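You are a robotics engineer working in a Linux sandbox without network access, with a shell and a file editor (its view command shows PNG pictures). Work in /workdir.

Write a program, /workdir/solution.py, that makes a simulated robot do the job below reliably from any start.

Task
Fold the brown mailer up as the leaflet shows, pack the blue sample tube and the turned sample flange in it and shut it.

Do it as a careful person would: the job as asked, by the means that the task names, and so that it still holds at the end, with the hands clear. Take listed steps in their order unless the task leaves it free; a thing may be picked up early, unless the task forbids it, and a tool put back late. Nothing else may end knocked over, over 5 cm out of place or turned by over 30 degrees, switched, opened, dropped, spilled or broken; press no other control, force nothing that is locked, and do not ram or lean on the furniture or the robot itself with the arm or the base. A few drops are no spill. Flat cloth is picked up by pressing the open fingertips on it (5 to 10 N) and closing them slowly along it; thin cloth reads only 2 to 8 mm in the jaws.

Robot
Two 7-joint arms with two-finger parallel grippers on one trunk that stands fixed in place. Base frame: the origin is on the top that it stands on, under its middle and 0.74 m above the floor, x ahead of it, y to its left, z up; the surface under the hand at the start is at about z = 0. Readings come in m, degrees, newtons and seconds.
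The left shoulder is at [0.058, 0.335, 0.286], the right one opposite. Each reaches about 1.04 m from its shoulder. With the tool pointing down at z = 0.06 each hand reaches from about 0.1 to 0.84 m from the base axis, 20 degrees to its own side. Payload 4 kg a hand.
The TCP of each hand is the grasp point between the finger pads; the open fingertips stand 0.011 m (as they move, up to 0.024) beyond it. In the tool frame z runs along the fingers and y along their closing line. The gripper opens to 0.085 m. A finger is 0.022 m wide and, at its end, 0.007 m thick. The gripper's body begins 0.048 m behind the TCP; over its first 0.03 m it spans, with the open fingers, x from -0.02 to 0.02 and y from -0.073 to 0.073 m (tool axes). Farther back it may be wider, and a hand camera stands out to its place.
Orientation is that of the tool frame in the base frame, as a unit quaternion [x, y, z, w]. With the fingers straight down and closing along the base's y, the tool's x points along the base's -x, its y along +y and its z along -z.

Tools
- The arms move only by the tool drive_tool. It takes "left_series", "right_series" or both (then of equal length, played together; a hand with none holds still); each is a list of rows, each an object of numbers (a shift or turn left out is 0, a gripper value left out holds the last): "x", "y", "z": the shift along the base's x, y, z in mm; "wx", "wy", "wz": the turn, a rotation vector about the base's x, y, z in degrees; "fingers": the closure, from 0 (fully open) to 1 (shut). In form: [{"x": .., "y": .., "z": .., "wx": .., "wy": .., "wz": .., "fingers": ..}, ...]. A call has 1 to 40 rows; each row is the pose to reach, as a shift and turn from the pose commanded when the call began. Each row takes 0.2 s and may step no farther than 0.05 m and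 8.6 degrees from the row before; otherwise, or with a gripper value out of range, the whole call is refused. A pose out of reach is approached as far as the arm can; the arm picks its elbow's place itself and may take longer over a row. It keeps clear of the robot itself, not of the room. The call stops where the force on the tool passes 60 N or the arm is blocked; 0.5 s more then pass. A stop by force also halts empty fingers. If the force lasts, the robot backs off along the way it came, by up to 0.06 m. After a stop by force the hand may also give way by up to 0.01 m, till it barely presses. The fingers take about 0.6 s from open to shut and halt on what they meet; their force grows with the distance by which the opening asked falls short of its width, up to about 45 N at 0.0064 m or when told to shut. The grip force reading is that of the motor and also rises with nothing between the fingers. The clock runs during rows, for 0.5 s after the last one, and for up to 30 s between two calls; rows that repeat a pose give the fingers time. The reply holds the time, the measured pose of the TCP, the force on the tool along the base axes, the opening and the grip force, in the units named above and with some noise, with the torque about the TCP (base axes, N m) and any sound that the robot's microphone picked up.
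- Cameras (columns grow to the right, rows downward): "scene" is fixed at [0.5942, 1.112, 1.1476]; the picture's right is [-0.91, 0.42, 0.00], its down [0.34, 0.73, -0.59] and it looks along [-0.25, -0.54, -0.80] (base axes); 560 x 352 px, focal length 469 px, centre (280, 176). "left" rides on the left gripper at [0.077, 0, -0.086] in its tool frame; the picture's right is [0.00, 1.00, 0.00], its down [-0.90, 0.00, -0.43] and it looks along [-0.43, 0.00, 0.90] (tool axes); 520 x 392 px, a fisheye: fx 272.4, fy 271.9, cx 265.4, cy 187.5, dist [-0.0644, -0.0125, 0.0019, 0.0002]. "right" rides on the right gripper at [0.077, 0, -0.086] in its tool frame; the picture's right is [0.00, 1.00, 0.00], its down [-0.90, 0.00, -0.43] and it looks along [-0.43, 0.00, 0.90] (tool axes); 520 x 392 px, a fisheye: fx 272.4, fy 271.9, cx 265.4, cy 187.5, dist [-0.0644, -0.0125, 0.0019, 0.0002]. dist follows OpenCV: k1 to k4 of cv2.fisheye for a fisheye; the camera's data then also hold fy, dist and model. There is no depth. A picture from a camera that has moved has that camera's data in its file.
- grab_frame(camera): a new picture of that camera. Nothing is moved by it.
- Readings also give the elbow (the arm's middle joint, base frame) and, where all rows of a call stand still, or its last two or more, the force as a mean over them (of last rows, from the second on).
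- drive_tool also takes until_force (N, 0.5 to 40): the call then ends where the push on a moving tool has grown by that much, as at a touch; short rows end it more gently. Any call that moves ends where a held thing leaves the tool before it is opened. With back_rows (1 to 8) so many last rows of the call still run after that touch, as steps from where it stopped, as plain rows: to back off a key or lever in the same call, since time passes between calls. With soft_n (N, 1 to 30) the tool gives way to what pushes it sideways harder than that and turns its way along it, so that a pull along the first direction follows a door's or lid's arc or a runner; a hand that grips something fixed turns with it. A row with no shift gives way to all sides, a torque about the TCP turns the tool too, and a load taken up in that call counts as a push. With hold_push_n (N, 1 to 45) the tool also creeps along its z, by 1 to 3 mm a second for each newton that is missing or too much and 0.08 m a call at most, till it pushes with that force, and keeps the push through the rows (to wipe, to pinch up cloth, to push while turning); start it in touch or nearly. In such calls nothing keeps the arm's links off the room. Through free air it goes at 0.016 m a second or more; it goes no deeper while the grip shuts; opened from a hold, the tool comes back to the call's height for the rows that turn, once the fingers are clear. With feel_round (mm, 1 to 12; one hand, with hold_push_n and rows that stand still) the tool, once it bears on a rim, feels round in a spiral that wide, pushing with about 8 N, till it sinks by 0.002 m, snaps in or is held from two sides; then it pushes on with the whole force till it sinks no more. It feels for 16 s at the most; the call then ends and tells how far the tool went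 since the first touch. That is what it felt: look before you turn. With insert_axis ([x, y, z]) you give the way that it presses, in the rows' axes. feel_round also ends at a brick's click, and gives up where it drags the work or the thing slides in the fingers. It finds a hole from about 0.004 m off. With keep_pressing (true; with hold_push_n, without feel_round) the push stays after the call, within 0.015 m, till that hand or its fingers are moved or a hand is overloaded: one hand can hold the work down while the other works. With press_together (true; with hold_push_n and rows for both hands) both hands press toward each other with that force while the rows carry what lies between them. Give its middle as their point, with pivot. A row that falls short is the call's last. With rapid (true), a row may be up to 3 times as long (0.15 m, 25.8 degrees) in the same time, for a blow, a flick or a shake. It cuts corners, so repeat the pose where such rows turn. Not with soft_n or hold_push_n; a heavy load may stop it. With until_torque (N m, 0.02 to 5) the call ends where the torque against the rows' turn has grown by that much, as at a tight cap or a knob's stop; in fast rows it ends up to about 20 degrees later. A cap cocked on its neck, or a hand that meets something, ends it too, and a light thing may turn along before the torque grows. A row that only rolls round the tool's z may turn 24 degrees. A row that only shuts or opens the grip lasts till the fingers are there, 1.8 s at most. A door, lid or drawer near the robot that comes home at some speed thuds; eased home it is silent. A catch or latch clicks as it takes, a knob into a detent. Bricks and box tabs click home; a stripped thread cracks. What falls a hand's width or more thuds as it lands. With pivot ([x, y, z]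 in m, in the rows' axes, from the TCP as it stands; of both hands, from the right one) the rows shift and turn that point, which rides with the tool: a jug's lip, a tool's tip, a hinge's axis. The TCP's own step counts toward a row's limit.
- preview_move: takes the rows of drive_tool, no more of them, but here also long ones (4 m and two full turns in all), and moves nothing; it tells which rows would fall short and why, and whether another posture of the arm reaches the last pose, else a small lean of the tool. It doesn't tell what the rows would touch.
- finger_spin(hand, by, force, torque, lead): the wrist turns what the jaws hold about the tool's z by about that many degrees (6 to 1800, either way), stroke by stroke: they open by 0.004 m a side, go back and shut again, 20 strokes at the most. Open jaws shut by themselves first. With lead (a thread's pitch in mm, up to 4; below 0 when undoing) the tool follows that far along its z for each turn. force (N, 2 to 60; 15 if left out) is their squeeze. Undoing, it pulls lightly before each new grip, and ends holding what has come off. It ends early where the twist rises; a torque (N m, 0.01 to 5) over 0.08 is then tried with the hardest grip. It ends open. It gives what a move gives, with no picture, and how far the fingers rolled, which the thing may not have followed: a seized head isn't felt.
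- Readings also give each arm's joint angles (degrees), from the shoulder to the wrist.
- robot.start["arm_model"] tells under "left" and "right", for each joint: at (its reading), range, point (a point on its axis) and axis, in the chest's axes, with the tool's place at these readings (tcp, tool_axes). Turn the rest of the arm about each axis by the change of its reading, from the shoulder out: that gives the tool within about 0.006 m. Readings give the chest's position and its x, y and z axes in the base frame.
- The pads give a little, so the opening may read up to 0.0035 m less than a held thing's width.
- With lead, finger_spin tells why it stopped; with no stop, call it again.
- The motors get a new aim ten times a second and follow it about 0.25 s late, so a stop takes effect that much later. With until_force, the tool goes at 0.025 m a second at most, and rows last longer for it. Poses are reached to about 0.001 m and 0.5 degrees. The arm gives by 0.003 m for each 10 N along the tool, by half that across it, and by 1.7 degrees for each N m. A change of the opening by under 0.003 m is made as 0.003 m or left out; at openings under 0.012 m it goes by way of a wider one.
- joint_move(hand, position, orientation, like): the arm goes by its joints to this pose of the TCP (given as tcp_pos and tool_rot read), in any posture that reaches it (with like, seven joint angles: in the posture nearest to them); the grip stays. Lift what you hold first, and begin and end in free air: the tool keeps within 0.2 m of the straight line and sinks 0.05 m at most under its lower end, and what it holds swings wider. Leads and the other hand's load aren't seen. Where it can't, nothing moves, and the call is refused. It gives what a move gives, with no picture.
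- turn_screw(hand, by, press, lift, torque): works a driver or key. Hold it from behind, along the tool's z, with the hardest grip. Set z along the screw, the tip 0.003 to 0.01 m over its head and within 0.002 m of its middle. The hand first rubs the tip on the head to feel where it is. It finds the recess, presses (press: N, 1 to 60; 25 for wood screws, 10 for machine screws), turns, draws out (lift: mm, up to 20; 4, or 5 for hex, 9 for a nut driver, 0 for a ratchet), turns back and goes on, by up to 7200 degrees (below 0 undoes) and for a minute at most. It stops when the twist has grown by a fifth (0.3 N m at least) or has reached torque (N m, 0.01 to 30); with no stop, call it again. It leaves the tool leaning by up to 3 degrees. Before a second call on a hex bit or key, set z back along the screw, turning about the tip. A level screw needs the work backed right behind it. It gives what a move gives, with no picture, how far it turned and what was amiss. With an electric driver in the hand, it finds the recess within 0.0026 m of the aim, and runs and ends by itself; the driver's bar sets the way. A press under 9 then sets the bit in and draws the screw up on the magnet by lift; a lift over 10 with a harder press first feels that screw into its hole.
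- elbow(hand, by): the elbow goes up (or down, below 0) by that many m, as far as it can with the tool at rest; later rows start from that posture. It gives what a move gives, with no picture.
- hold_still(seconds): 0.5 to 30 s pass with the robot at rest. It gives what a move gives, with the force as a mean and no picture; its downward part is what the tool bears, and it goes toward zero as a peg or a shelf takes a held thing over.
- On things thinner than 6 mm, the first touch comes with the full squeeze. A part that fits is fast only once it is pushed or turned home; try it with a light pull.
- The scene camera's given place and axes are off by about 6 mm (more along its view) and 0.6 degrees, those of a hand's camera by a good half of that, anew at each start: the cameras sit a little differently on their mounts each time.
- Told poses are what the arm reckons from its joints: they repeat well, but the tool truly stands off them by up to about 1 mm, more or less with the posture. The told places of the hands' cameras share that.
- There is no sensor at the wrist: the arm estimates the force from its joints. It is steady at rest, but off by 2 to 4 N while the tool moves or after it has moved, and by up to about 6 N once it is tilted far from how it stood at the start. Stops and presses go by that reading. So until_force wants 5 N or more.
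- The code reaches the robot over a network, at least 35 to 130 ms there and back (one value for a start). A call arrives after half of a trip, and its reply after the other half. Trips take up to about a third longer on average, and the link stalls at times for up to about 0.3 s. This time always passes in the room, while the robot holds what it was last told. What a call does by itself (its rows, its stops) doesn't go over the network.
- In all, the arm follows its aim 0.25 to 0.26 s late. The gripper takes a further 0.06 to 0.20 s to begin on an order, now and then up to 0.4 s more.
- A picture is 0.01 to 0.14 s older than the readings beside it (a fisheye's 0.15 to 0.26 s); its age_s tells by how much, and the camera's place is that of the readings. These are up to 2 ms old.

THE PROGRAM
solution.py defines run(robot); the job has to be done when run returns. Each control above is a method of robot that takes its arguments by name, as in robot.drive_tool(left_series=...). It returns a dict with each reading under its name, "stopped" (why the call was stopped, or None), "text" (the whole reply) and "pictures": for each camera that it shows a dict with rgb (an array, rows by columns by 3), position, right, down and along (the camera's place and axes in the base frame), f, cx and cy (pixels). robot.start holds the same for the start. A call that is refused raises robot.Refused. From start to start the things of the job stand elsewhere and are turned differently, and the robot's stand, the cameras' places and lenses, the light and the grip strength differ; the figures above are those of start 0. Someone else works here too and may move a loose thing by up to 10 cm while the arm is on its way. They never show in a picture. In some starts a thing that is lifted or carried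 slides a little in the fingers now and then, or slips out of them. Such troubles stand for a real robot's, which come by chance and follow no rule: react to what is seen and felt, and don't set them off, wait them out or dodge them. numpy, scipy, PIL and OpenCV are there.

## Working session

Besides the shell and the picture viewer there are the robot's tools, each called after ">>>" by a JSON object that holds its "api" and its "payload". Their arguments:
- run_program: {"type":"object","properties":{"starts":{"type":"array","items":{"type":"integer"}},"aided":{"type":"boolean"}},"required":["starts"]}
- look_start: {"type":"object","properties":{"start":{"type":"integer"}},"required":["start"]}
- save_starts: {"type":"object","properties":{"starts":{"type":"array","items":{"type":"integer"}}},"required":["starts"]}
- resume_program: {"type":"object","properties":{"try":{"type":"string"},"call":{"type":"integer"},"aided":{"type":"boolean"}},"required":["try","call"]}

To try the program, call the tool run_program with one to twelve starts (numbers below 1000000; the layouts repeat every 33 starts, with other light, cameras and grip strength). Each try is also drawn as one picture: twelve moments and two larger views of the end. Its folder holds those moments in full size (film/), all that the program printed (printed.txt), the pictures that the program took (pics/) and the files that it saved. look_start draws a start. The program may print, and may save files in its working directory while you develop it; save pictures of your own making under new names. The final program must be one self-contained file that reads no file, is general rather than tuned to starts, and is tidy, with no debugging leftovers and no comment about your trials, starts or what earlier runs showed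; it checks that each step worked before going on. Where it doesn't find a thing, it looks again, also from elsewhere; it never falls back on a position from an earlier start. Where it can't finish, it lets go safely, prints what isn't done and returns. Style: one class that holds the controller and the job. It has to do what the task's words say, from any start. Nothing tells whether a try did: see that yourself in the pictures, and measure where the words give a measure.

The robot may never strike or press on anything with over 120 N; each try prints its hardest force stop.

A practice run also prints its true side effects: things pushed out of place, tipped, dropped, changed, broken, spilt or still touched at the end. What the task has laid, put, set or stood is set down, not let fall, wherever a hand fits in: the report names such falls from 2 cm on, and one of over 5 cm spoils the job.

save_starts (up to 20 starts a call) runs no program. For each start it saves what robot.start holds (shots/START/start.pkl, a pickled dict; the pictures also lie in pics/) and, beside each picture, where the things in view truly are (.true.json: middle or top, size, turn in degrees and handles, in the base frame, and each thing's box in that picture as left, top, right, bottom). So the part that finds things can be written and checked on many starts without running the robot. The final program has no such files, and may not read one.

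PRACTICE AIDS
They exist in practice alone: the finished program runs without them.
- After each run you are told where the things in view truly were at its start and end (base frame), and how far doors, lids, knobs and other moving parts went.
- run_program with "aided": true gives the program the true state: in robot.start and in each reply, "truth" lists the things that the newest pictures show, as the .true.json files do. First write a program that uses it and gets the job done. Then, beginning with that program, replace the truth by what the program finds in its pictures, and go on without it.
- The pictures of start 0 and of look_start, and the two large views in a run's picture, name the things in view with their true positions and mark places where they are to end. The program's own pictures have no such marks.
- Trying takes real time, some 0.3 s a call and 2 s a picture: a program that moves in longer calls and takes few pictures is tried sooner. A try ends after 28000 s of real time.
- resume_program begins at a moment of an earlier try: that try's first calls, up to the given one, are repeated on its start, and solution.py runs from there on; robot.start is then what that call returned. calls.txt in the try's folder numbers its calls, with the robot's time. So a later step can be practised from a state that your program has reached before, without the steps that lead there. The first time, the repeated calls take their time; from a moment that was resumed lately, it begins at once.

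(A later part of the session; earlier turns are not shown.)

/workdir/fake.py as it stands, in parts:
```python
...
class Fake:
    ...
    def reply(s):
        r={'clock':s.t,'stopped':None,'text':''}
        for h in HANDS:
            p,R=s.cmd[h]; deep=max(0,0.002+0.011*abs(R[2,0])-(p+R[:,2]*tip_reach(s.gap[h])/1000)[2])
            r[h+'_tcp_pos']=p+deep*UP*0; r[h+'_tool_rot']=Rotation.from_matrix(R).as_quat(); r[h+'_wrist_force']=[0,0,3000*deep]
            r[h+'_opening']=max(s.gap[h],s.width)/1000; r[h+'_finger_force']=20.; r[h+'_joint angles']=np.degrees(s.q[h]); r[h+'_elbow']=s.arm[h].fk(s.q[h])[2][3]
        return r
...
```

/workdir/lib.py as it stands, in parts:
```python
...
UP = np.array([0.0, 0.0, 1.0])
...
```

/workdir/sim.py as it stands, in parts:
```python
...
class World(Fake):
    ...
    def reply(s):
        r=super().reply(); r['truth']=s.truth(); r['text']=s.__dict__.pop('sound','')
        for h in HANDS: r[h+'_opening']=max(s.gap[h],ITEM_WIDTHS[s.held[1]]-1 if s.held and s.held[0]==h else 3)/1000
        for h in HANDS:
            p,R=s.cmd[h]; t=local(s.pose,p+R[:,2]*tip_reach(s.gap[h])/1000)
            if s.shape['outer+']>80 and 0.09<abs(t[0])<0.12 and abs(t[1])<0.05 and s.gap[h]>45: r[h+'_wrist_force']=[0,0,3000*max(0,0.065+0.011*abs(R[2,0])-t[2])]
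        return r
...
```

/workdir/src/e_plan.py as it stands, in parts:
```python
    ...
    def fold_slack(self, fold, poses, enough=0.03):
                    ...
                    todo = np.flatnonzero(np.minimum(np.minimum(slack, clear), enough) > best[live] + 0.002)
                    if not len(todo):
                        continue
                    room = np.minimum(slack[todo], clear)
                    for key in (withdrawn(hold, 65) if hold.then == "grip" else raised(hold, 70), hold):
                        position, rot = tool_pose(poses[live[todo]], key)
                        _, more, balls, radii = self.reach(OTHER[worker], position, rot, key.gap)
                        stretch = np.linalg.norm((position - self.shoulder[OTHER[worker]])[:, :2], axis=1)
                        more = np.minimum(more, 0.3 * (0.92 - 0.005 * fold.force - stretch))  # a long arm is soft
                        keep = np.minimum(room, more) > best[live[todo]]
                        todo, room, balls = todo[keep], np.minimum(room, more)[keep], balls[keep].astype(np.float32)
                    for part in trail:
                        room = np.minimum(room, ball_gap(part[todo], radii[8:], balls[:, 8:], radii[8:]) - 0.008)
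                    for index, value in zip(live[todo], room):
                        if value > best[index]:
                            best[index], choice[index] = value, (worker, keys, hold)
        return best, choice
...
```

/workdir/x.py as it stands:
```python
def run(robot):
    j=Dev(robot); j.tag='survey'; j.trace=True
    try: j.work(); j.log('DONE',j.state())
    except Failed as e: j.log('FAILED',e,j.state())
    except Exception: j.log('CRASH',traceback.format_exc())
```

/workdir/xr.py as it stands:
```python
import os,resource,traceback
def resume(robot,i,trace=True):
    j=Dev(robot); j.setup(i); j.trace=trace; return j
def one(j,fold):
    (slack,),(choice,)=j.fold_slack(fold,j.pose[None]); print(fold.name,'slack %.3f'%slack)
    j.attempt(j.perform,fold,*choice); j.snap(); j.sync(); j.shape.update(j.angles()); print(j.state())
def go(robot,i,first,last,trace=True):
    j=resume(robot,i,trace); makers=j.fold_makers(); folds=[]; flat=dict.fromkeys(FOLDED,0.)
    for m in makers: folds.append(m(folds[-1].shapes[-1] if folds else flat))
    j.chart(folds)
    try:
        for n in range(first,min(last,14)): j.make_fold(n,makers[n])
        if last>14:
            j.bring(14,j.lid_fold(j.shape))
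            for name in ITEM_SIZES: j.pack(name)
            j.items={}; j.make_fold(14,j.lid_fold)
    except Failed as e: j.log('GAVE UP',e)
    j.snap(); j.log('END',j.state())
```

```bash
cd /workdir; export OMP_NUM_THREADS=1; sed -i 's/0.3 \* (0.92 - 0.005 \* fold.force - stretch)/0.3 * (0.98 - 0.005 * fold.force - stretch)/' src/e_plan.py; sed -i "s/r\[h+'_tcp_pos'\]=p+deep\*UP\*0/r[h+'_tcp_pos']=p+max(deep-0.005,0)*UP/" fake.py; sed -i "s/r\[h+'_wrist_force'\]=\[0,0,3000\*max(0,0.065+0.011\*abs(R\[2,0\])-t\[2\])\]/r[h+'_wrist_force']=[0,0,3000*max(0,0.065+0.011*abs(R[2,0])-t[2])]/" sim.py; python build.py dev.py xr.py x.py; (timeout 550 python sim.py 13 > /tmp/s13.txt 2>&1 &) ; timeout 550 python sim.py 0 > /tmp/s0.txt 2>&1; sleep 15; tail -n3 /tmp/s0.txt; tail -n3 /tmp/s13.txt; grep -v "  k[0-9]" /tmp/sim0/steps.txt | grep -v "  at " | cut -c1-120 | tail -50;  grep -v "  k[0-9]" /tmp/sim13/steps.txt | grep -v "  at " | cut -c1-100 | tail -22
```

```text
t1182 lid err 0,0,0
t1198 lid err 0,0,0
RESULT 0 t1212 cpu64 rss 367 [] {'lid': -39, 'tuck': 57} ['28,0,0', '-24,24,0']
t953 wing+ err 0,0,0
t1026 wing- err 0,0,-1
t1081 tuck flap err 0,0,1
30 t47   refind tube -2,-1,0
33 t51   refind flange 2,4,0
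33 t51 rub left 32,158,3 6 [ 0.314  0.468 -2.024]
47 t72 push left 126,229,0 3 [ 0.308  0.502 -2.161]
57 t85 push left -156,190,0 10 [ 0.255  0.463 -2.769]
72 t115 push left -204,-65,0 9 [ 0.302  0.418 -3.25 ]
84 t134 FRONT WALL left [ 0.326  0.417 -3.271] slack 0.014 k 30,-142,30 hold 0,35,3 0,97,-26 0,-26,-97
119 t185 HANDLE right [ 0.327  0.413 -3.257] slack 0.022 k 0,310,30 hold 0,166,3 -84,-48,-26 22,13,-97
153 t241 lead [ 0.382  0.347 -5.76 ]
172 t277 BACK WALL left [ 0.383  0.348 -5.751] slack 0.018 k 0,283,69 hold 0,-25,3 0,-95,-31 0,31,-95
218 t359 FRONT EAR+ left [ 0.387  0.351 -5.742] slack 0.030 k 163,-122,69 hold -30,-60,34 88,-2,47 47,3,-88
245 t403 FRONT EAR- right [ 0.386  0.352 -5.758] slack 0.027 k -161,-125,69 hold 30,-60,34 100,0,0 0,3,-100
276 t459 BACK EAR+ left [ 0.387  0.35  -5.765] slack 0.023 k 179,102,69 hold -35,-5,3 -48,-84,-26 13,22,-97
307 t512 lead [ 0.361  0.369 -8.378]
332 t556 BACK EAR- left [ 0.362  0.368 -8.371] slack 0.025 k -179,102,69 hold 35,-5,3 -48,-84,26 -13,-22,-97
359 t603 SIDE WALL- left [ 0.36   0.369 -8.386] slack 0.022 k -258,-2,30 hold 45,-5,3 84,48,-26 -22,-13,-97
413 t688 INNER WALL- left [ 0.36  0.37 -8.39] slack 0.030 k -198,-2,124 hold 102,32,25 0,-100,-9 0,9,-100
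451 t742 lead [  0.404   0.326 -10.821]
466 t768 SIDE WALL+ left [  0.404   0.332 -10.828] slack 0.024 k 258,-2,30 hold -65,-60,34 97,-1,26 26,3,-97
515 t845 INNER WALL+ left [  0.401   0.333 -10.845] slack 0.029 k 198,-2,124 hold -65,-60,34 97,-1,26 26,3,-97
550 t896 WING+ left [  0.401   0.332 -10.852] slack 0.018 k 162,135,156 hold -30,110,157 98,8,17 19,-44,-88
580 t944 lead [ 0.318  0.411 -9.25 ]
595 t970 WING- left [ 0.318  0.413 -9.255] slack 0.025 k -162,135,156 hold 0,110,157 98,-8,-17 -19,-44,-88
623 t1019 lead [  0.382   0.39  -11.694]
637 t1044 TUCK FLAP left [  0.381   0.391 -11.695] slack 0.030 k 0,146,251 hold -65,-60,34 97,-1,26 26,3,-97
666 t1094 transfer tube left 0,0,-100 [0.597 0.599 0.192] [ 0.401  0.411 -7.943]
683 t1118   refind tube -1,1,0
688 t1124 transfer flange left -42,0,-91 [0.094 0.117 6.196] [  0.349   0.387 -13.266]
704 t1146   refind flange 2,-3,0
711 t1156 LID left [  0.383   0.39  -11.695] slack 0.024 k 0,134,200 hold -107,-8,66 -94,0,-34 34,0,-94
719 t1169 TROUBLE the right hand finds nothing to press on None
729 t1181 LID left [  0.383   0.39  -11.695] slack 0.024 k 0,134,200 hold -107,-8,66 -94,0,-34 34,0,-94
734 t1186 TROUBLE the right hand finds nothing to press on None
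743 t1197 LID left [  0.383   0.39  -11.695] slack 0.024 k 0,134,200 hold -107,-8,66 -94,0,-34 34,0,-94
748 t1202 TROUBLE the right hand finds nothing to press on None
756 t1212 FAILED the lid does not stay folded [0.383 0.390 0.002 -670.1 tNone] f=90 b=86 lid=-39 tuck=57 fe-=90 fe+=92 b
105 t154 FRONT WALL left [0.189 0.141 0.806] slack 0.009 k 30,-142,30 hold 0,35,3 0,100,0 0,0,-100
142 t212 lead [ 0.345 -0.329  0.   ]
159 t244 HANDLE left [ 0.345 -0.328 -0.003] slack 0.022 k 0,314,30 hold 0,166,3 97,0,-26 -26,0,-97
192 t295 BACK WALL left [ 0.346 -0.329 -0.01 ] slack 0.020 k 0,283,69 hold 0,-25,3 0,-95,-31 0,31,-9
238 t372 lead [ 0.315 -0.269  1.745]
255 t401 FRONT EAR+ left [ 0.316 -0.269  1.735] slack 0.030 k 158,-127,69 hold -30,-60,34 -100,0,0 0
282 t444 FRONT EAR- right [ 0.316 -0.27   1.735] slack 0.030 k -161,-124,69 hold 30,-60,34 100,0,0 0
312 t497 lead [ 0.375 -0.209  1.745]
329 t525 BACK EAR+ left [ 0.376 -0.207  1.737] slack 0.024 k 179,106,63 hold -35,-5,3 50,87,0 0,0,-1
361 t582 BACK EAR- right [ 0.377 -0.206  1.735] slack 0.030 k -179,106,63 hold 35,-5,3 50,87,0 0,0,-
391 t633 SIDE WALL- right [ 0.379 -0.207  1.756] slack 0.023 k -258,-2,30 hold 62,-5,3 87,-50,0 0,0,
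444 t718 INNER WALL- right [ 0.376 -0.209  1.761] slack 0.026 k -198,-2,124 hold 102,35,29 0,-100,-3
480 t769 lead [ 0.315 -0.209  1.571]
494 t790 SIDE WALL+ left [ 0.321 -0.207  1.564] slack 0.029 k 258,-2,30 hold -65,-60,34 -100,0,0 0,3
545 t874 INNER WALL+ left [ 0.32  -0.204  1.562] slack 0.030 k 198,-2,124 hold -40,-60,34 -100,0,0 0
581 t924 lead [ 0.345 -0.239  0.873]
597 t953 WING+ left [ 0.346 -0.239  0.876] slack 0.030 k 160,127,162 hold 0,96,162 -100,0,0 0,-34,-9
625 t1002 lead [ 0.405 -0.239 -0.524]
640 t1026 WING- right [ 0.407 -0.237 -0.539] slack 0.028 k -160,127,162 hold 0,96,162 100,0,0 0,-34,
670 t1081 TUCK FLAP right [ 0.404 -0.237 -0.52 ] slack 0.023 k 45,124,258 hold 65,-60,34 -88,2,-47 4
698 t1129 transfer tube left 0,0,-100 [0.285 0.601 0.   ] [ 0.379 -0.224  0.063]
717 t1161   refind tube -1,0,-1
```

```bash
cd /workdir
python - <<'E'
s=open('sim.py').read()
s=s.replace("r[h+'_wrist_force']=[0,0,3000*max(0,0.065+0.011*abs(R[2,0])-t[2])]","r[h+'_wrist_force']=[0,0,3000*max(0,0.065+0.011*abs(R[2,0])-t[2])]; r[h+'_tcp_pos']=p+max(0,0.06+0.011*abs(R[2,0])-t[2])*UP")
open('sim.py','w').write(s)
E
```

```text
(no output)
```

>>> {"api": "run_program", "payload": {"starts": [0,13,17,25,5,28,31], "aided": true}}

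```text
start 0: the program ran to its end; ended at 1303 s after 774 calls; force stops 0; side effects: none; picture: runs/058_start0/film.png
truly, at the start (base frame, m): brown mailer middle [0.229, 0.439, 0.002], turned -116.0 degrees; blue sample tube middle [0.597, 0.599, 0.01], turned 11.0 degrees; brown mailer inside top [0.232, 0.437, 0.003], turned -116.0 degrees; turned sample flange middle [0.094, 0.117, 0.009], turned 5.0 degrees; leaflet middle [0.466, 0.038, 0.133], turned -142.0 degrees; brown mailer left inner wall middle [0.32, 0.622, 0.002], turned to 0.0 degrees (shut 90.0, open 0.0); brown mailer left back ear middle [0.365, 0.512, 0.002], turned to 0.0 degrees (shut 90.0, open 0.0); brown mailer left wall top middle [0.304, 0.591, 0.002], turned to 0.0 degrees (shut 90.0, open 0.0); brown mailer left lid wing middle [0.441, 0.462, 0.002], turned to 0.0 degrees (shut 90.0, open 0.0); brown mailer left outer wall middle [0.289, 0.56, 0.002], turned to -0.0 degrees (shut 90.0, open 0.0); brown mailer right lid wing middle [0.338, 0.255, 0.002], turned to 0.0 degrees (shut 90.0, open 0.0); brown mailer left front ear middle [0.205, 0.592, 0.002], turned to -0.0 degrees (shut 90.0, open 0.0); brown mailer right back ear middle [0.252, 0.286, 0.002], turned to 0.0 degrees (shut 90.0, open 0.0); brown mailer back wall middle [0.31, 0.398, 0.002], turned to -0.0 degrees (shut 90.0, open 0.0); brown mailer tuck flap middle [0.466, 0.321, 0.002], turned to -0.0 degrees (shut 90.0, open 0.0); brown mailer lid middle [0.389, 0.359, 0.002], turned to -0.0 degrees (shut 90.0, open 0.0)
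truly, at the end (base frame, m): brown mailer right wall top middle [0.438, 0.457, 0.064], turned to 92.3 degrees (shut 90.0, open 0.0); brown mailer left wall top middle [0.309, 0.304, 0.065], turned to 83.1 degrees (shut 90.0, open 0.0); brown mailer front wall middle [0.419, 0.342, 0.033], turned to 89.3 degrees (shut 90.0, open 0.0); brown mailer tuck flap middle [0.416, 0.344, 0.032], turned to 88.4 degrees (shut 90.0, open 0.0); brown mailer lid middle [0.373, 0.381, 0.062], turned to 91.2 degrees (shut 90.0, open 0.0); brown mailer left lid wing middle [0.313, 0.31, 0.039], turned to 89.1 degrees (shut 90.0, open 0.0); brown mailer left inner wall middle [0.311, 0.307, 0.034], turned to 96.2 degrees (shut 90.0, open 0.0); brown mailer right lid wing middle [0.432, 0.452, 0.039], turned to 89.0 degrees (shut 90.0, open 0.0); brown mailer left outer wall middle [0.307, 0.301, 0.033], turned to 89.6 degrees (shut 90.0, open 0.0); brown mailer right inner wall middle [0.435, 0.454, 0.033], turned to 87.1 degrees (shut 90.0, open 0.0); brown mailer right outer wall middle [0.44, 0.46, 0.033], turned to 89.6 degrees (shut 90.0, open 0.0); brown mailer back wall middle [0.328, 0.418, 0.033], turned to 91.1 degrees (shut 90.0, open 0.0); leaflet middle [0.466, 0.038, 0.133], turned -142.0 degrees
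truly, parts that move: brown mailer left inner wall turns from 90 (shut) to 0 (open) degrees: 0 at the start, 0 to 109.7 on the way, 96.2 at the end; brown mailer left back ear turns from 90 (shut) to 0 (open) degrees: 0 at the start, -41.9 to 142.6 on the way, 89.5 at the end; brown mailer left wall top turns from 90 (shut) to 0 (open) degrees: 0 at the start, -0.3 to 89.7 on the way, 83.1 at the end; brown mailer left lid wing turns from 90 (shut) to 0 (open) degrees: 0 at the start, -0.9 to 143.4 on the way, 89.1 at the end; brown mailer left outer wall turns from 90 (shut) to 0 (open) degrees: -0 at the start, -0.1 to 93.7 on the way, 89.6 at the end; brown mailer right lid wing turns from 90 (shut) to 0 (open) degrees: 0 at the start, 0 to 144.5 on the way, 89 at the end; brown mailer left front ear turns from 90 (shut) to 0 (open) degrees: -0 at the start, -42.3 to 148 on the way, 89.5 at the end; brown mailer right back ear turns from 90 (shut) to 0 (open) degrees: 0 at the start, -41.9 to 141.7 on the way, 89.5 at the end

start 13: the program ran to its end; ended at 1006 s after 580 calls; force stops 0; side effects: none; picture: runs/058_start13/film.png
truly, at the start (base frame, m): brown mailer middle [0.119, 0.164, 0.002], turned 21.0 degrees; blue sample tube middle [0.281, 0.425, 0.01], turned 76.0 degrees; brown mailer inside top [0.118, 0.168, 0.003], turned 21.0 degrees; turned sample flange middle [0.003, -0.095, 0.009], turned 21.0 degrees; tape measure middle [0.49, 0.76, 0.033], turned -120.0 degrees; brown mailer right front ear middle [0.269, 0.125, 0.002], turned to -0.0 degrees (shut 90.0, open 0.0); leaflet middle [0.528, 0.255, 0.133], turned -91.0 degrees; brown mailer right inner wall middle [0.31, 0.236, 0.002], turned to 0.0 degrees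 (shut 90.0, open 0.0); brown mailer right wall top middle [0.278, 0.224, 0.002], turned to 0.0 degrees (shut 90.0, open 0.0); brown mailer right outer wall middle [0.246, 0.212, 0.002], turned to -0.0 degrees (shut 90.0, open 0.0); brown mailer front wall middle [0.151, 0.079, 0.002], turned to 0.0 degrees (shut 90.0, open 0.0); brown mailer right back ear middle [0.206, 0.292, 0.002], turned to 0.0 degrees (shut 90.0, open 0.0); brown mailer right lid wing middle [0.164, 0.373, 0.002], turned to 0.0 degrees (shut 90.0, open 0.0)
truly, at the end (base frame, m): brown mailer middle [0.386, -0.208, 0.002], turned 90.0 degrees; blue sample tube middle [0.271, 0.607, 0.01], turned 0.0 degrees; brown mailer inside top [0.382, -0.208, 0.003], turned 90.0 degrees; turned sample flange middle [0.003, -0.095, 0.009], turned 21.0 degrees; brown mailer left inner wall middle [0.386, -0.347, 0.094], turned to 15.6 degrees (shut 90.0, open 0.0); brown mailer left wall top middle [0.386, -0.342, 0.06], turned to 7.3 degrees (shut 90.0, open 0.0); brown mailer left lid wing middle [0.247, -0.323, 0.089], turned to 0.2 degrees (shut 90.0, open 0.0); brown mailer left back ear middle [0.335, -0.31, 0.041], turned to 84.1 degrees (shut 90.0, open 0.0); brown mailer left outer wall middle [0.386, -0.326, 0.029], turned to 61.2 degrees (shut 90.0, open 0.0); brown mailer left front ear middle [0.432, -0.309, 0.039], turned to 87.2 degrees (shut 90.0, open 0.0); brown mailer lid middle [0.248, -0.207, 0.088], turned to -27.6 degrees (shut 90.0, open 0.0); brown mailer back wall middle [0.311, -0.208, 0.029], turned to 60.9 degrees (shut 90.0, open 0.0); brown mailer front wall middle [0.456, -0.208, 0.03], turned to 67.8 degrees (shut 90.0, open 0.0); brown mailer tuck flap middle [0.176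, -0.207, 0.134], turned to -2.1 degrees (shut 90.0, open 0.0); brown mailer right lid wing middle [0.248, -0.092, 0.089], turned to 0.3 degrees (shut 90.0, open 0.0); brown mailer right back ear middle [0.335, -0.103, 0.041], turned to 80.6 degrees (shut 90.0, open 0.0)
truly, parts that move: brown mailer right front ear turns from 90 (shut) to 0 (open) degrees: -0 at the start, -18.4 to 144.6 on the way, 84.5 at the end; brown mailer right inner wall turns from 90 (shut) to 0 (open) degrees: 0 at the start, 0 to 0.5 on the way, -0 at the end; brown mailer right wall top turns from 90 (shut) to 0 (open) degrees: 0 at the start, -0.4 to 1 on the way, 0.1 at the end; brown mailer right outer wall turns from 90 (shut) to 0 (open) degrees: -0 at the start, -0.1 to 2.9 on the way, 0.4 at the end; brown mailer front wall turns from 90 (shut) to 0 (open) degrees: 0 at the start, 0 to 143 on the way, 67.8 at the end; brown mailer right back ear turns from 90 (shut) to 0 (open) degrees: 0 at the start, -36.3 to 142.7 on the way, 80.6 at the end; brown mailer right lid wing turns from 90 (shut) to 0 (open) degrees: 0 at the start, 0 to 0.3 on the way, 0.3 at the end; brown mailer tuck flap turns from 90 (shut) to 0 (open) degrees: -0 at the start, -33 to 55.9 on the way, -2.1 at the end

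start 17: the program ran to its end; ended at 1383 s after 812 calls; force stops 0; side effects: none; picture: runs/058_start17/film.png
truly, at the start (base frame, m): brown mailer middle [0.184, -0.016, 0.002], turned -19.0 degrees; blue sample tube middle [0.191, 0.37, 0.01], turned -133.0 degrees; brown mailer inside top [0.185, -0.012, 0.003], turned -19.0 degrees; turned sample flange middle [0.009, -0.243, 0.009], turned 75.0 degrees; leaflet middle [0.554, -0.062, 0.133], turned -101.0 degrees; brown mailer right lid wing middle [0.352, 0.116, 0.002], turned to 0.0 degrees (shut 90.0, open 0.0); brown mailer right inner wall middle [0.376, -0.084, 0.002], turned to 0.0 degrees (shut 90.0, open 0.0); brown mailer tuck flap middle [0.271, 0.234, 0.002], turned to -0.0 degrees (shut 90.0, open 0.0); brown mailer right wall top middle [0.344, -0.072, 0.002], turned to 0.0 degrees (shut 90.0, open 0.0); brown mailer lid middle [0.243, 0.153, 0.002], turned to -0.0 degrees (shut 90.0, open 0.0); brown mailer right back ear middle [0.332, 0.026, 0.002], turned to 0.0 degrees (shut 90.0, open 0.0); brown mailer right front ear middle [0.273, -0.142, 0.002], turned to -0.0 degrees (shut 90.0, open 0.0); brown mailer right outer wall middle [0.311, -0.061, 0.002], turned to -0.0 degrees (shut 90.0, open 0.0); brown mailer back wall middle [0.214, 0.069, 0.002], turned to -0.0 degrees (shut 90.0, open 0.0); brown mailer left lid wing middle [0.134, 0.192, 0.002], turned to 0.0 degrees (shut 90.0, open 0.0); brown mailer left back ear middle [0.094, 0.11, 0.002], turned to 0.0 degrees (shut 90.0, open 0.0)
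truly, at the end (base frame, m): brown mailer middle [0.31, 0.257, 0.002], turned 138.0 degrees; blue sample tube middle [0.325, 0.241, 0.013], turned 174.0 degrees; brown mailer inside top [0.307, 0.254, 0.003], turned 138.0 degrees; turned sample flange middle [0.306, 0.293, 0.012], turned -12.0 degrees; brown mailer tuck flap middle [0.232, 0.171, 0.184], turned to 57.2 degrees (shut 90.0, open 0.0); brown mailer left lid wing middle [0.329, 0.138, 0.125], turned to 83.2 degrees (shut 90.0, open 0.0); brown mailer lid middle [0.247, 0.188, 0.111], turned to -34.9 degrees (shut 90.0, open 0.0); brown mailer right lid wing middle [0.19, 0.264, 0.125], turned to 86.8 degrees (shut 90.0, open 0.0); brown mailer left wall top middle [0.384, 0.189, 0.065], turned to 85.9 degrees (shut 90.0, open 0.0); brown mailer back wall middle [0.27, 0.213, 0.033], turned to 89.3 degrees (shut 90.0, open 0.0); brown mailer right wall top middle [0.235, 0.324, 0.065], turned to 90.5 degrees (shut 90.0, open 0.0); brown mailer left inner wall middle [0.381, 0.192, 0.034], turned to 93.5 degrees (shut 90.0, open 0.0); brown mailer left outer wall middle [0.386, 0.187, 0.033], turned to 89.6 degrees (shut 90.0, open 0.0); brown mailer right inner wall middle [0.238, 0.321, 0.033], turned to 88.8 degrees (shut 90.0, open 0.0); brown mailer front wall middle [0.35, 0.301, 0.033], turned to 89.2 degrees (shut 90.0, open 0.0); brown mailer right outer wall middle [0.233, 0.326, 0.033], turned to 89.6 degrees (shut 90.0, open 0.0)
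truly, parts that move: brown mailer right lid wing turns from 90 (shut) to 0 (open) degrees: 0 at the start, 0 to 147.6 on the way, 86.8 at the end; brown mailer right inner wall turns from 90 (shut) to 0 (open) degrees: 0 at the start, 0 to 109.2 on the way, 88.8 at the end; brown mailer tuck flap turns from 90 (shut) to 0 (open) degrees: -0 at the start, -33.7 to 102.8 on the way, 57.2 at the end; brown mailer right wall top turns from 90 (shut) to 0 (open) degrees: 0 at the start, 0 to 98.3 on the way, 90.5 at the end; brown mailer lid turns from 90 (shut) to 0 (open) degrees: -0 at the start, -63.2 to 8.8 on the way, -34.9 at the end; brown mailer right back ear turns from 90 (shut) to 0 (open) degrees: 0 at the start, -42.9 to 142.6 on the way, 89.5 at the end; brown mailer right front ear turns from 90 (shut) to 0 (open) degrees: -0 at the start, -29.1 to 141.7 on the way, 89.5 at the end; brown mailer right outer wall turns from 90 (shut) to 0 (open) degrees: -0 at the start, -0 to 90.7 on the way, 89.6 at the end

start 25: the program ran to its end; ended at 1392 s after 800 calls; force stops 0; side effects: none; picture: runs/058_start25/film.png
truly, at the start (base frame, m): brown mailer middle [0.287, 0.407, 0.002], turned -25.0 degrees; blue sample tube middle [0.438, 0.726, 0.01], turned 119.0 degrees; brown mailer inside top [0.289, 0.411, 0.003], turned -25.0 degrees; turned sample flange middle [0.022, 0.238, 0.009], turned 49.0 degrees; leaflet middle [0.52, 0.047, 0.133], turned -135.0 degrees; brown mailer left lid wing middle [0.258, 0.619, 0.002], turned to 0.0 degrees (shut 90.0, open 0.0); brown mailer right front ear middle [0.364, 0.273, 0.002], turned to -0.0 degrees (shut 90.0, open 0.0); brown mailer tuck flap middle [0.398, 0.648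, 0.002], turned to -0.0 degrees (shut 90.0, open 0.0); brown mailer left back ear middle [0.21, 0.541, 0.002], turned to 0.0 degrees (shut 90.0, open 0.0); brown mailer right inner wall middle [0.473, 0.322, 0.002], turned to 0.0 degrees (shut 90.0, open 0.0); brown mailer right wall top middle [0.441, 0.336, 0.002], turned to 0.0 degrees (shut 90.0, open 0.0); brown mailer lid middle [0.362, 0.57, 0.002], turned to -0.0 degrees (shut 90.0, open 0.0); brown mailer front wall middle [0.249, 0.325, 0.002], turned to 0.0 degrees (shut 90.0, open 0.0); brown mailer right outer wall middle [0.41, 0.351, 0.002], turned to -0.0 degrees (shut 90.0, open 0.0); brown mailer left inner wall middle [0.102, 0.493, 0.002], turned to -0.0 degrees (shut 90.0, open 0.0); brown mailer left wall top middle [0.133, 0.478, 0.002], turned to -0.0 degrees (shut 90.0, open 0.0)
truly, at the end (base frame, m): brown mailer right wall top middle [0.451, 0.451, 0.064], turned to 91.5 degrees (shut 90.0, open 0.0); brown mailer left wall top middle [0.321, 0.298, 0.065], turned to 89.1 degrees (shut 90.0, open 0.0); brown mailer front wall middle [0.432, 0.336, 0.033], turned to 89.3 degrees (shut 90.0, open 0.0); brown mailer tuck flap middle [0.429, 0.338, 0.032], turned to 88.3 degrees (shut 90.0, open 0.0); brown mailer lid middle [0.386, 0.375, 0.062], turned to 91.3 degrees (shut 90.0, open 0.0); brown mailer left lid wing middle [0.326, 0.305, 0.039], turned to 89.0 degrees (shut 90.0, open 0.0); brown mailer right lid wing middle [0.446, 0.445, 0.039], turned to 89.0 degrees (shut 90.0, open 0.0); brown mailer left inner wall middle [0.324, 0.301, 0.034], turned to 90.2 degrees (shut 90.0, open 0.0); brown mailer left outer wall middle [0.319, 0.296, 0.033], turned to 89.6 degrees (shut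 90.0, open 0.0); brown mailer right inner wall middle [0.449, 0.448, 0.033], turned to 87.8 degrees (shut 90.0, open 0.0); brown mailer right outer wall middle [0.453, 0.453, 0.033], turned to 89.6 degrees (shut 90.0, open 0.0); brown mailer back wall middle [0.342, 0.412, 0.033], turned to 91.0 degrees (shut 90.0, open 0.0); leaflet middle [0.52, 0.047, 0.133], turned -135.0 degrees
truly, parts that move: brown mailer left lid wing turns from 90 (shut) to 0 (open) degrees: 0 at the start, 0 to 142.5 on the way, 89 at the end; brown mailer right front ear turns from 90 (shut) to 0 (open) degrees: -0 at the start, -29.6 to 145.3 on the way, 89.5 at the end; brown mailer tuck flap turns from 90 (shut) to 0 (open) degrees: -0 at the start, -33.1 to 103.5 on the way, 88.3 at the end; brown mailer left back ear turns from 90 (shut) to 0 (open) degrees: 0 at the start, -47.8 to 143.7 on the way, 89.5 at the end; brown mailer right inner wall turns from 90 (shut) to 0 (open) degrees: 0 at the start, 0 to 109.1 on the way, 87.8 at the end; brown mailer right wall top turns from 90 (shut) to 0 (open) degrees: 0 at the start, -0.4 to 98.3 on the way, 91.5 at the end; brown mailer lid turns from 90 (shut) to 0 (open) degrees: -0 at the start, -63.8 to 91.3 on the way, 91.3 at the end; brown mailer front wall turns from 90 (shut) to 0 (open) degrees: 0 at the start, 0 to 147.5 on the way, 89.3 at the end

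start 5: the program ran to its end; ended at 928 s after 560 calls; force stops 0; side effects: none; picture: runs/058_start5/film.png
truly, at the start (base frame, m): brown mailer middle [0.262, 0.394, 0.002], turned -149.0 degrees; blue sample tube middle [0.412, 0.588, 0.01], turned 168.0 degrees; brown mailer inside top [0.264, 0.391, 0.003], turned -149.0 degrees; turned sample flange middle [0.043, 0.151, 0.009], turned -16.0 degrees; leaflet middle [0.455, 0.012, 0.133], turned -144.0 degrees; brown mailer left inner wall middle [0.436, 0.501, 0.002], turned to 0.0 degrees (shut 90.0, open 0.0); brown mailer left front ear middle [0.323, 0.536, 0.002], turned to -0.0 degrees (shut 90.0, open 0.0); brown mailer left wall top middle [0.407, 0.483, 0.002], turned to 0.0 degrees (shut 90.0, open 0.0); brown mailer left outer wall middle [0.377, 0.465, 0.002], turned to -0.0 degrees (shut 90.0, open 0.0); brown mailer tuck flap middle [0.4, 0.168, 0.002], turned to -0.0 degrees (shut 90.0, open 0.0); brown mailer right lid wing middle [0.258, 0.18, 0.002], turned to 0.0 degrees (shut 90.0, open 0.0); brown mailer lid middle [0.356, 0.241, 0.002], turned to -0.0 degrees (shut 90.0, open 0.0); brown mailer left back ear middle [0.416, 0.384, 0.002], turned to 0.0 degrees (shut 90.0, open 0.0); brown mailer front wall middle [0.215, 0.471, 0.002], turned to 0.0 degrees (shut 90.0, open 0.0); brown mailer right back ear middle [0.201, 0.252, 0.002], turned to 0.0 degrees (shut 90.0, open 0.0); brown mailer left lid wing middle [0.454, 0.301, 0.002], turned to 0.0 degrees (shut 90.0, open 0.0)
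truly, at the end (base frame, m): brown mailer middle [0.379, 0.355, 0.002], turned -140.0 degrees; blue sample tube middle [0.575, 0.746, 0.01], turned 0.0 degrees; brown mailer inside top [0.381, 0.352, 0.003], turned -140.0 degrees; turned sample flange middle [0.043, 0.151, 0.009], turned -16.0 degrees; brown mailer left lid wing middle [0.531, 0.353, 0.112], turned to 0.4 degrees (shut 90.0, open 0.0); brown mailer tuck flap middle [0.474, 0.241, 0.181], turned to 0.5 degrees (shut 90.0, open 0.0); brown mailer left inner wall middle [0.466, 0.428, 0.07], turned to 65.8 degrees (shut 90.0, open 0.0); brown mailer left wall top middle [0.488, 0.447, 0.054], turned to 39.4 degrees (shut 90.0, open 0.0); brown mailer left back ear middle [0.48, 0.393, 0.035], turned to 85.7 degrees (shut 90.0, open 0.0); brown mailer right lid wing middle [0.354, 0.204, 0.111], turned to -0.2 degrees (shut 90.0, open 0.0); brown mailer left outer wall middle [0.473, 0.434, 0.026], turned to 51.6 degrees (shut 90.0, open 0.0); brown mailer left front ear middle [0.434, 0.447, 0.033], turned to 86.7 degrees (shut 90.0, open 0.0); brown mailer lid middle [0.443, 0.279, 0.111], turned to -28.8 degrees (shut 90.0, open 0.0); brown mailer back wall middle [0.419, 0.307, 0.033], turned to 83.4 degrees (shut 90.0, open 0.0); brown mailer front wall middle [0.34, 0.402, 0.033], turned to 86.5 degrees (shut 90.0, open 0.0); brown mailer right back ear middle [0.323, 0.261, 0.035], turned to 83.3 degrees (shut 90.0, open 0.0)
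truly, parts that move: brown mailer left inner wall turns from 90 (shut) to 0 (open) degrees: 0 at the start, 0 to 115.7 on the way, 65.8 at the end; brown mailer left front ear turns from 90 (shut) to 0 (open) degrees: -0 at the start, -41.2 to 148.7 on the way, 86.7 at the end; brown mailer left wall top turns from 90 (shut) to 0 (open) degrees: 0 at the start, 0 to 70.8 on the way, 39.4 at the end; brown mailer left outer wall turns from 90 (shut) to 0 (open) degrees: -0 at the start, -0 to 94 on the way, 51.6 at the end; brown mailer tuck flap turns from 90 (shut) to 0 (open) degrees: -0 at the start, -34.1 to 66 on the way, 0.5 at the end; brown mailer right lid wing turns from 90 (shut) to 0 (open) degrees: 0 at the start, -0.2 to 0.5 on the way, -0.2 at the end; brown mailer lid turns from 90 (shut) to 0 (open) degrees: -0 at the start, -53.4 to 9.1 on the way, -28.8 at the end; brown mailer left back ear turns from 90 (shut) to 0 (open) degrees: 0 at the start, -42.1 to 145.6 on the way, 85.7 at the end

start 28: the program ran to its end; ended at 882 s after 537 calls; force stops 0; side effects: none; picture: runs/058_start28/film.png
truly, at the start (base frame, m): brown mailer middle [0.208, 0.189, 0.002], turned -59.0 degrees; blue sample tube middle [0.325, 0.513, 0.01], turned 155.0 degrees; brown mailer inside top [0.212, 0.191, 0.003], turned -59.0 degrees; turned sample flange middle [0.0, 0.175, 0.009], turned 178.0 degrees; brown mailer right inner wall middle [0.313, 0.014, 0.002], turned to 0.0 degrees (shut 90.0, open 0.0); brown mailer right back ear middle [0.349, 0.127, 0.002], turned to 0.0 degrees (shut 90.0, open 0.0); brown mailer right wall top middle [0.295, 0.043, 0.002], turned to 0.0 degrees (shut 90.0, open 0.0); leaflet middle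 [0.585, 0.055, 0.133], turned -137.0 degrees; brown mailer right outer wall middle [0.277, 0.073, 0.002], turned to -0.0 degrees (shut 90.0, open 0.0); brown mailer right lid wing middle [0.422, 0.182, 0.002], turned to 0.0 degrees (shut 90.0, open 0.0); brown mailer right front ear middle [0.196, 0.035, 0.002], turned to -0.0 degrees (shut 90.0, open 0.0); brown mailer back wall middle [0.286, 0.236, 0.002], turned to -0.0 degrees (shut 90.0, open 0.0); brown mailer lid middle [0.362, 0.281, 0.002], turned to -0.0 degrees (shut 90.0, open 0.0); brown mailer front wall middle [0.131, 0.143, 0.002], turned to 0.0 degrees (shut 90.0, open 0.0); brown mailer tuck flap middle [0.436, 0.325, 0.002], turned to -0.0 degrees (shut 90.0, open 0.0); brown mailer left lid wing middle [0.304, 0.381, 0.002], turned to 0.0 degrees (shut 90.0, open 0.0)
truly, at the end (base frame, m): brown mailer middle [0.37, 0.345, 0.002], turned -142.0 degrees; blue sample tube middle [0.696, 0.601, 0.01], turned -30.0 degrees; brown mailer inside top [0.373, 0.342, 0.003], turned -142.0 degrees; turned sample flange middle [0.0, 0.175, 0.009], turned 178.0 degrees; brown mailer left lid wing middle [0.523, 0.338, 0.112], turned to 0.4 degrees (shut 90.0, open 0.0); brown mailer tuck flap middle [0.462, 0.229, 0.182], turned to -0.5 degrees (shut 90.0, open 0.0); brown mailer left inner wall middle [0.459, 0.415, 0.07], turned to 62.9 degrees (shut 90.0, open 0.0); brown mailer left wall top middle [0.481, 0.433, 0.055], turned to 42.4 degrees (shut 90.0, open 0.0); brown mailer right lid wing middle [0.342, 0.195, 0.112], turned to 0.7 degrees (shut 90.0, open 0.0); brown mailer left back ear middle [0.473, 0.379, 0.035], turned to 84.9 degrees (shut 90.0, open 0.0); brown mailer left outer wall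 middle [0.467, 0.421, 0.027], turned to 52.1 degrees (shut 90.0, open 0.0); brown mailer left front ear middle [0.428, 0.435, 0.033], turned to 87.2 degrees (shut 90.0, open 0.0); brown mailer lid middle [0.432, 0.267, 0.111], turned to -27.0 degrees (shut 90.0, open 0.0); brown mailer back wall middle [0.41, 0.295, 0.033], turned to 82.7 degrees (shut 90.0, open 0.0); brown mailer front wall middle [0.333, 0.392, 0.033], turned to 86.5 degrees (shut 90.0, open 0.0); brown mailer right back ear middle [0.313, 0.252, 0.035], turned to 84.1 degrees (shut 90.0, open 0.0)
truly, parts that move: brown mailer right inner wall turns from 90 (shut) to 0 (open) degrees: 0 at the start, 0 to 0 on the way, -0 at the end; brown mailer right back ear turns from 90 (shut) to 0 (open) degrees: 0 at the start, -37.2 to 142.7 on the way, 84.1 at the end; brown mailer right wall top turns from 90 (shut) to 0 (open) degrees: 0 at the start, -0.1 to 0 on the way, -0 at the end; brown mailer right outer wall turns from 90 (shut) to 0 (open) degrees: -0 at the start, -0 to 2.8 on the way, 0.7 at the end; brown mailer right lid wing turns from 90 (shut) to 0 (open) degrees: 0 at the start, 0 to 0.9 on the way, 0.7 at the end; brown mailer right front ear turns from 90 (shut) to 0 (open) degrees: -0 at the start, -39.2 to 145.2 on the way, 85.1 at the end; brown mailer back wall turns from 90 (shut) to 0 (open) degrees: -0 at the start, -0.1 to 149.2 on the way, 82.7 at the end; brown mailer lid turns from 90 (shut) to 0 (open) degrees: -0 at the start, -51 to 8.6 on the way, -27 at the end

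start 31: the program ran to its end; ended at 949 s after 559 calls; force stops 0; side effects: none; picture: runs/058_start31/film.png
truly, at the start (base frame, m): brown mailer middle [0.232, 0.458, 0.002], turned -149.0 degrees; blue sample tube middle [0.561, 0.532, 0.01], turned -94.0 degrees; brown mailer inside top [0.234, 0.454, 0.003], turned -149.0 degrees; turned sample flange middle [0.138, 0.047, 0.009], turned -74.0 degrees; leaflet middle [0.495, 0.041, 0.133], turned -132.0 degrees; brown mailer left inner wall middle [0.407, 0.563, 0.002], turned to 0.0 degrees (shut 90.0, open 0.0); brown mailer left wall top middle [0.378, 0.545, 0.002], turned to 0.0 degrees (shut 90.0, open 0.0); brown mailer left outer wall middle [0.348, 0.527, 0.002], turned to -0.0 degrees (shut 90.0, open 0.0); brown mailer left front ear middle [0.295, 0.599, 0.002], turned to -0.0 degrees (shut 90.0, open 0.0); brown mailer left back ear middle [0.386, 0.446, 0.002], turned to 0.0 degrees (shut 90.0, open 0.0); brown mailer front wall middle [0.186, 0.535, 0.002], turned to 0.0 degrees (shut 90.0, open 0.0); brown mailer tuck flap middle [0.368, 0.231, 0.002], turned to -0.0 degrees (shut 90.0, open 0.0); brown mailer left lid wing middle [0.424, 0.363, 0.002], turned to 0.0 degrees (shut 90.0, open 0.0); brown mailer back wall middle [0.279, 0.38, 0.002], turned to -0.0 degrees (shut 90.0, open 0.0); brown mailer right lid wing middle [0.226, 0.244, 0.002], turned to 0.0 degrees (shut 90.0, open 0.0); brown mailer lid middle [0.324, 0.304, 0.002], turned to -0.0 degrees (shut 90.0, open 0.0)
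truly, at the end (base frame, m): brown mailer middle [0.348, 0.309, 0.002], turned -140.0 degrees; blue sample tube middle [0.561, 0.532, 0.01], turned -94.0 degrees; brown mailer inside top [0.351, 0.306, 0.003], turned -140.0 degrees; turned sample flange middle [0.138, 0.047, 0.009], turned -74.0 degrees; brown mailer tuck flap middle [0.44, 0.201, 0.185], turned to 0.6 degrees (shut 90.0, open 0.0); brown mailer left inner wall middle [0.443, 0.39, 0.068], turned to 64.0 degrees (shut 90.0, open 0.0); brown mailer left wall top middle [0.463, 0.406, 0.048], turned to 40.5 degrees (shut 90.0, open 0.0); brown mailer left front ear middle [0.403, 0.401, 0.033], turned to 87.6 degrees (shut 90.0, open 0.0); brown mailer lid middle [0.411, 0.235, 0.113], turned to -25.5 degrees (shut 90.0, open 0.0); brown mailer left outer wall middle [0.445, 0.391, 0.023], turned to 42.4 degrees (shut 90.0, open 0.0); brown mailer left lid wing middle [0.499, 0.31, 0.113], turned to 0.3 degrees (shut 90.0, open 0.0); brown mailer left back ear middle [0.45, 0.347, 0.035], turned to 85.1 degrees (shut 90.0, open 0.0); brown mailer right lid wing middle [0.323, 0.161, 0.113], turned to 0.3 degrees (shut 90.0, open 0.0); leaflet middle [0.495, 0.041, 0.133], turned -132.0 degrees; brown mailer front wall middle [0.309, 0.355, 0.033], turned to 86.7 degrees (shut 90.0, open 0.0); brown mailer back wall middle [0.389, 0.261, 0.033], turned to 83.4 degrees (shut 90.0, open 0.0)
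truly, parts that move: brown mailer left inner wall turns from 90 (shut) to 0 (open) degrees: 0 at the start, 0 to 113.9 on the way, 64 at the end; brown mailer left wall top turns from 90 (shut) to 0 (open) degrees: 0 at the start, 0 to 72.3 on the way, 40.5 at the end; brown mailer left outer wall turns from 90 (shut) to 0 (open) degrees: -0 at the start, -0.1 to 94.2 on the way, 42.4 at the end; brown mailer left front ear turns from 90 (shut) to 0 (open) degrees: -0 at the start, -28.5 to 149.1 on the way, 87.6 at the end; brown mailer left back ear turns from 90 (shut) to 0 (open) degrees: 0 at the start, -39.7 to 144.9 on the way, 85.1 at the end; brown mailer front wall turns from 90 (shut) to 0 (open) degrees: 0 at the start, 0 to 147.2 on the way, 86.7 at the end; brown mailer tuck flap turns from 90 (shut) to 0 (open) degrees: -0 at the start, -33.6 to 64.3 on the way, 0.6 at the end; brown mailer left lid wing turns from 90 (shut) to 0 (open) degrees: 0 at the start, 0 to 0.5 on the way, 0.3 at the end
```

```bash
cd /workdir
for s in 13 17 5 28 31; do echo "== $s"; grep -v "  k[0-9]" runs/058_start$s/steps.txt | grep -v "left the tool" | sed 's/\[[^]]*\] slack/sl/' | cut -c1-125 | tail -9; done
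```

```text
== 13
417 t725 BACK EAR- right sl 0.026 k -162,129,49 hold 35,-5,3 50,87,0 0,0,-100
448 t778   at 0,0,0 be-=84
448 t778 SIDE WALL- right sl 0.024 k -258,-2,30 hold 62,-5,3 87,-50,0 0,0,-100
500 t864   at -5,0,0 f=68 b=61 o-=61 t-=7 i-=16
500 t864 SIDE WALL- right sl 0.028 k -144,-2,145 hold 62,-5,3 100,0,0 0,0,-100
540 t937   at 0,0,0 
540 t937 SIDE WALL- right sl 0.028 k -144,-2,145 hold 62,-5,3 100,0,0 0,0,-100
580 t1006   at -1,0,0 
580 t1006 FAILED the side wall- does not stay folded [0.386 -0.208 0.002 90.0 t0] f=68 b=61 lid=-28 tuck=-2 fe-=87 fe+=84 be-
== 17
773 t1333 TROUBLE the right hand finds nothing to press on None
782 t1345   at 0,0,0 
782 t1345 LID left sl 0.021 k 0,123,208 hold -107,-8,66 -87,0,-50 50,0,-87
787 t1352 TROUBLE the right hand finds nothing to press on None
796 t1363   at 0,0,0 
796 t1363 LID left sl 0.021 k 0,123,208 hold -107,-8,66 -87,0,-50 50,0,-87
803 t1372 TROUBLE the right hand finds nothing to press on None
812 t1383   at 0,0,0 
812 t1383 FAILED the lid does not stay folded [0.310 0.257 0.002 138.0 t0] f=89 b=89 lid=-35 tuck=57 fe-=90 fe+=90 be-=90 be+
== 5
397 t687 SIDE WALL- left sl 0.023 k -258,-2,30 hold 45,-5,3 84,48,-26 -22,-13,-97
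450 t769   at -2,1,0 o-=52 t-=31 i-=9
450 t769 INNER WALL- left sl 0.030 k -198,-2,124 hold 102,38,31 0,-100,3 0,-3,-100
491 t829   at -3,3,-3 b=82 o-=48 t-=39 i-=61
491 t829 INNER WALL- left sl 0.030 k -198,-2,124 hold 102,33,27 0,-100,-5 0,5,-100
526 t877   at -2,4,-4 o-=53
526 t877 INNER WALL- left sl 0.030 k -198,-2,124 hold 102,33,27 0,-100,-6 0,6,-100
560 t927   at -2,6,-3 i-=66
560 t927 FAILED the inner wall- does not stay folded [0.379 0.355 0.002 -140.0 t0] f=86 b=83 lid=-29 fe-=87 fe+=85 be-=86 be+
== 28
378 t653 SIDE WALL- left sl 0.024 k -258,-2,30 hold 62,-5,3 87,-50,0 0,0,-100
433 t745   at -4,0,0 fe-=91 o-=53 t-=32 i-=12
433 t745 INNER WALL- left sl 0.030 k -198,-2,124 hold 102,38,31 0,-100,3 0,-3,-100
469 t790   at -4,5,-4 b=82 o-=42 t-=42 i-=58
469 t790 INNER WALL- left sl 0.030 k -198,-2,124 hold 102,33,27 0,-100,-6 0,6,-100
503 t834   at -3,3,-4 o-=53
503 t834 INNER WALL- left sl 0.030 k -198,-2,124 hold 102,33,27 0,-100,-6 0,6,-100
537 t882   at -2,3,-4 i-=63
537 t882 FAILED the inner wall- does not stay folded [0.370 0.345 0.002 -142.0 t0] f=86 b=83 lid=-27 fe-=87 fe+=85 be-=85 be+
== 31
392 t689 SIDE WALL- left sl 0.024 k -258,-2,30 hold 62,-5,3 87,-50,0 0,0,-100
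447 t779   at -3,0,0 be+=80 o-=53 t-=32 i-=9
447 t779 INNER WALL- left sl 0.027 k -198,-2,124 hold 102,38,31 0,-100,3 0,-3,-100
485 t836   at -3,1,-2 b=82 be+=84 o-=47 t-=40 i-=58
485 t836 INNER WALL- left sl 0.030 k -198,-2,124 hold 102,33,27 0,-100,-6 0,6,-100
522 t891   at -4,3,-3 
522 t891 INNER WALL- left sl 0.030 k -198,-2,124 hold 102,33,27 0,-100,-6 0,6,-100
559 t948   at -4,6,-5 o-=42 i-=64
559 t948 FAILED the inner wall- does not stay folded [0.348 0.309 0.002 -140.0 t0] f=87 b=83 lid=-26 fe-=88 fe+=85 be-=85 be+
```

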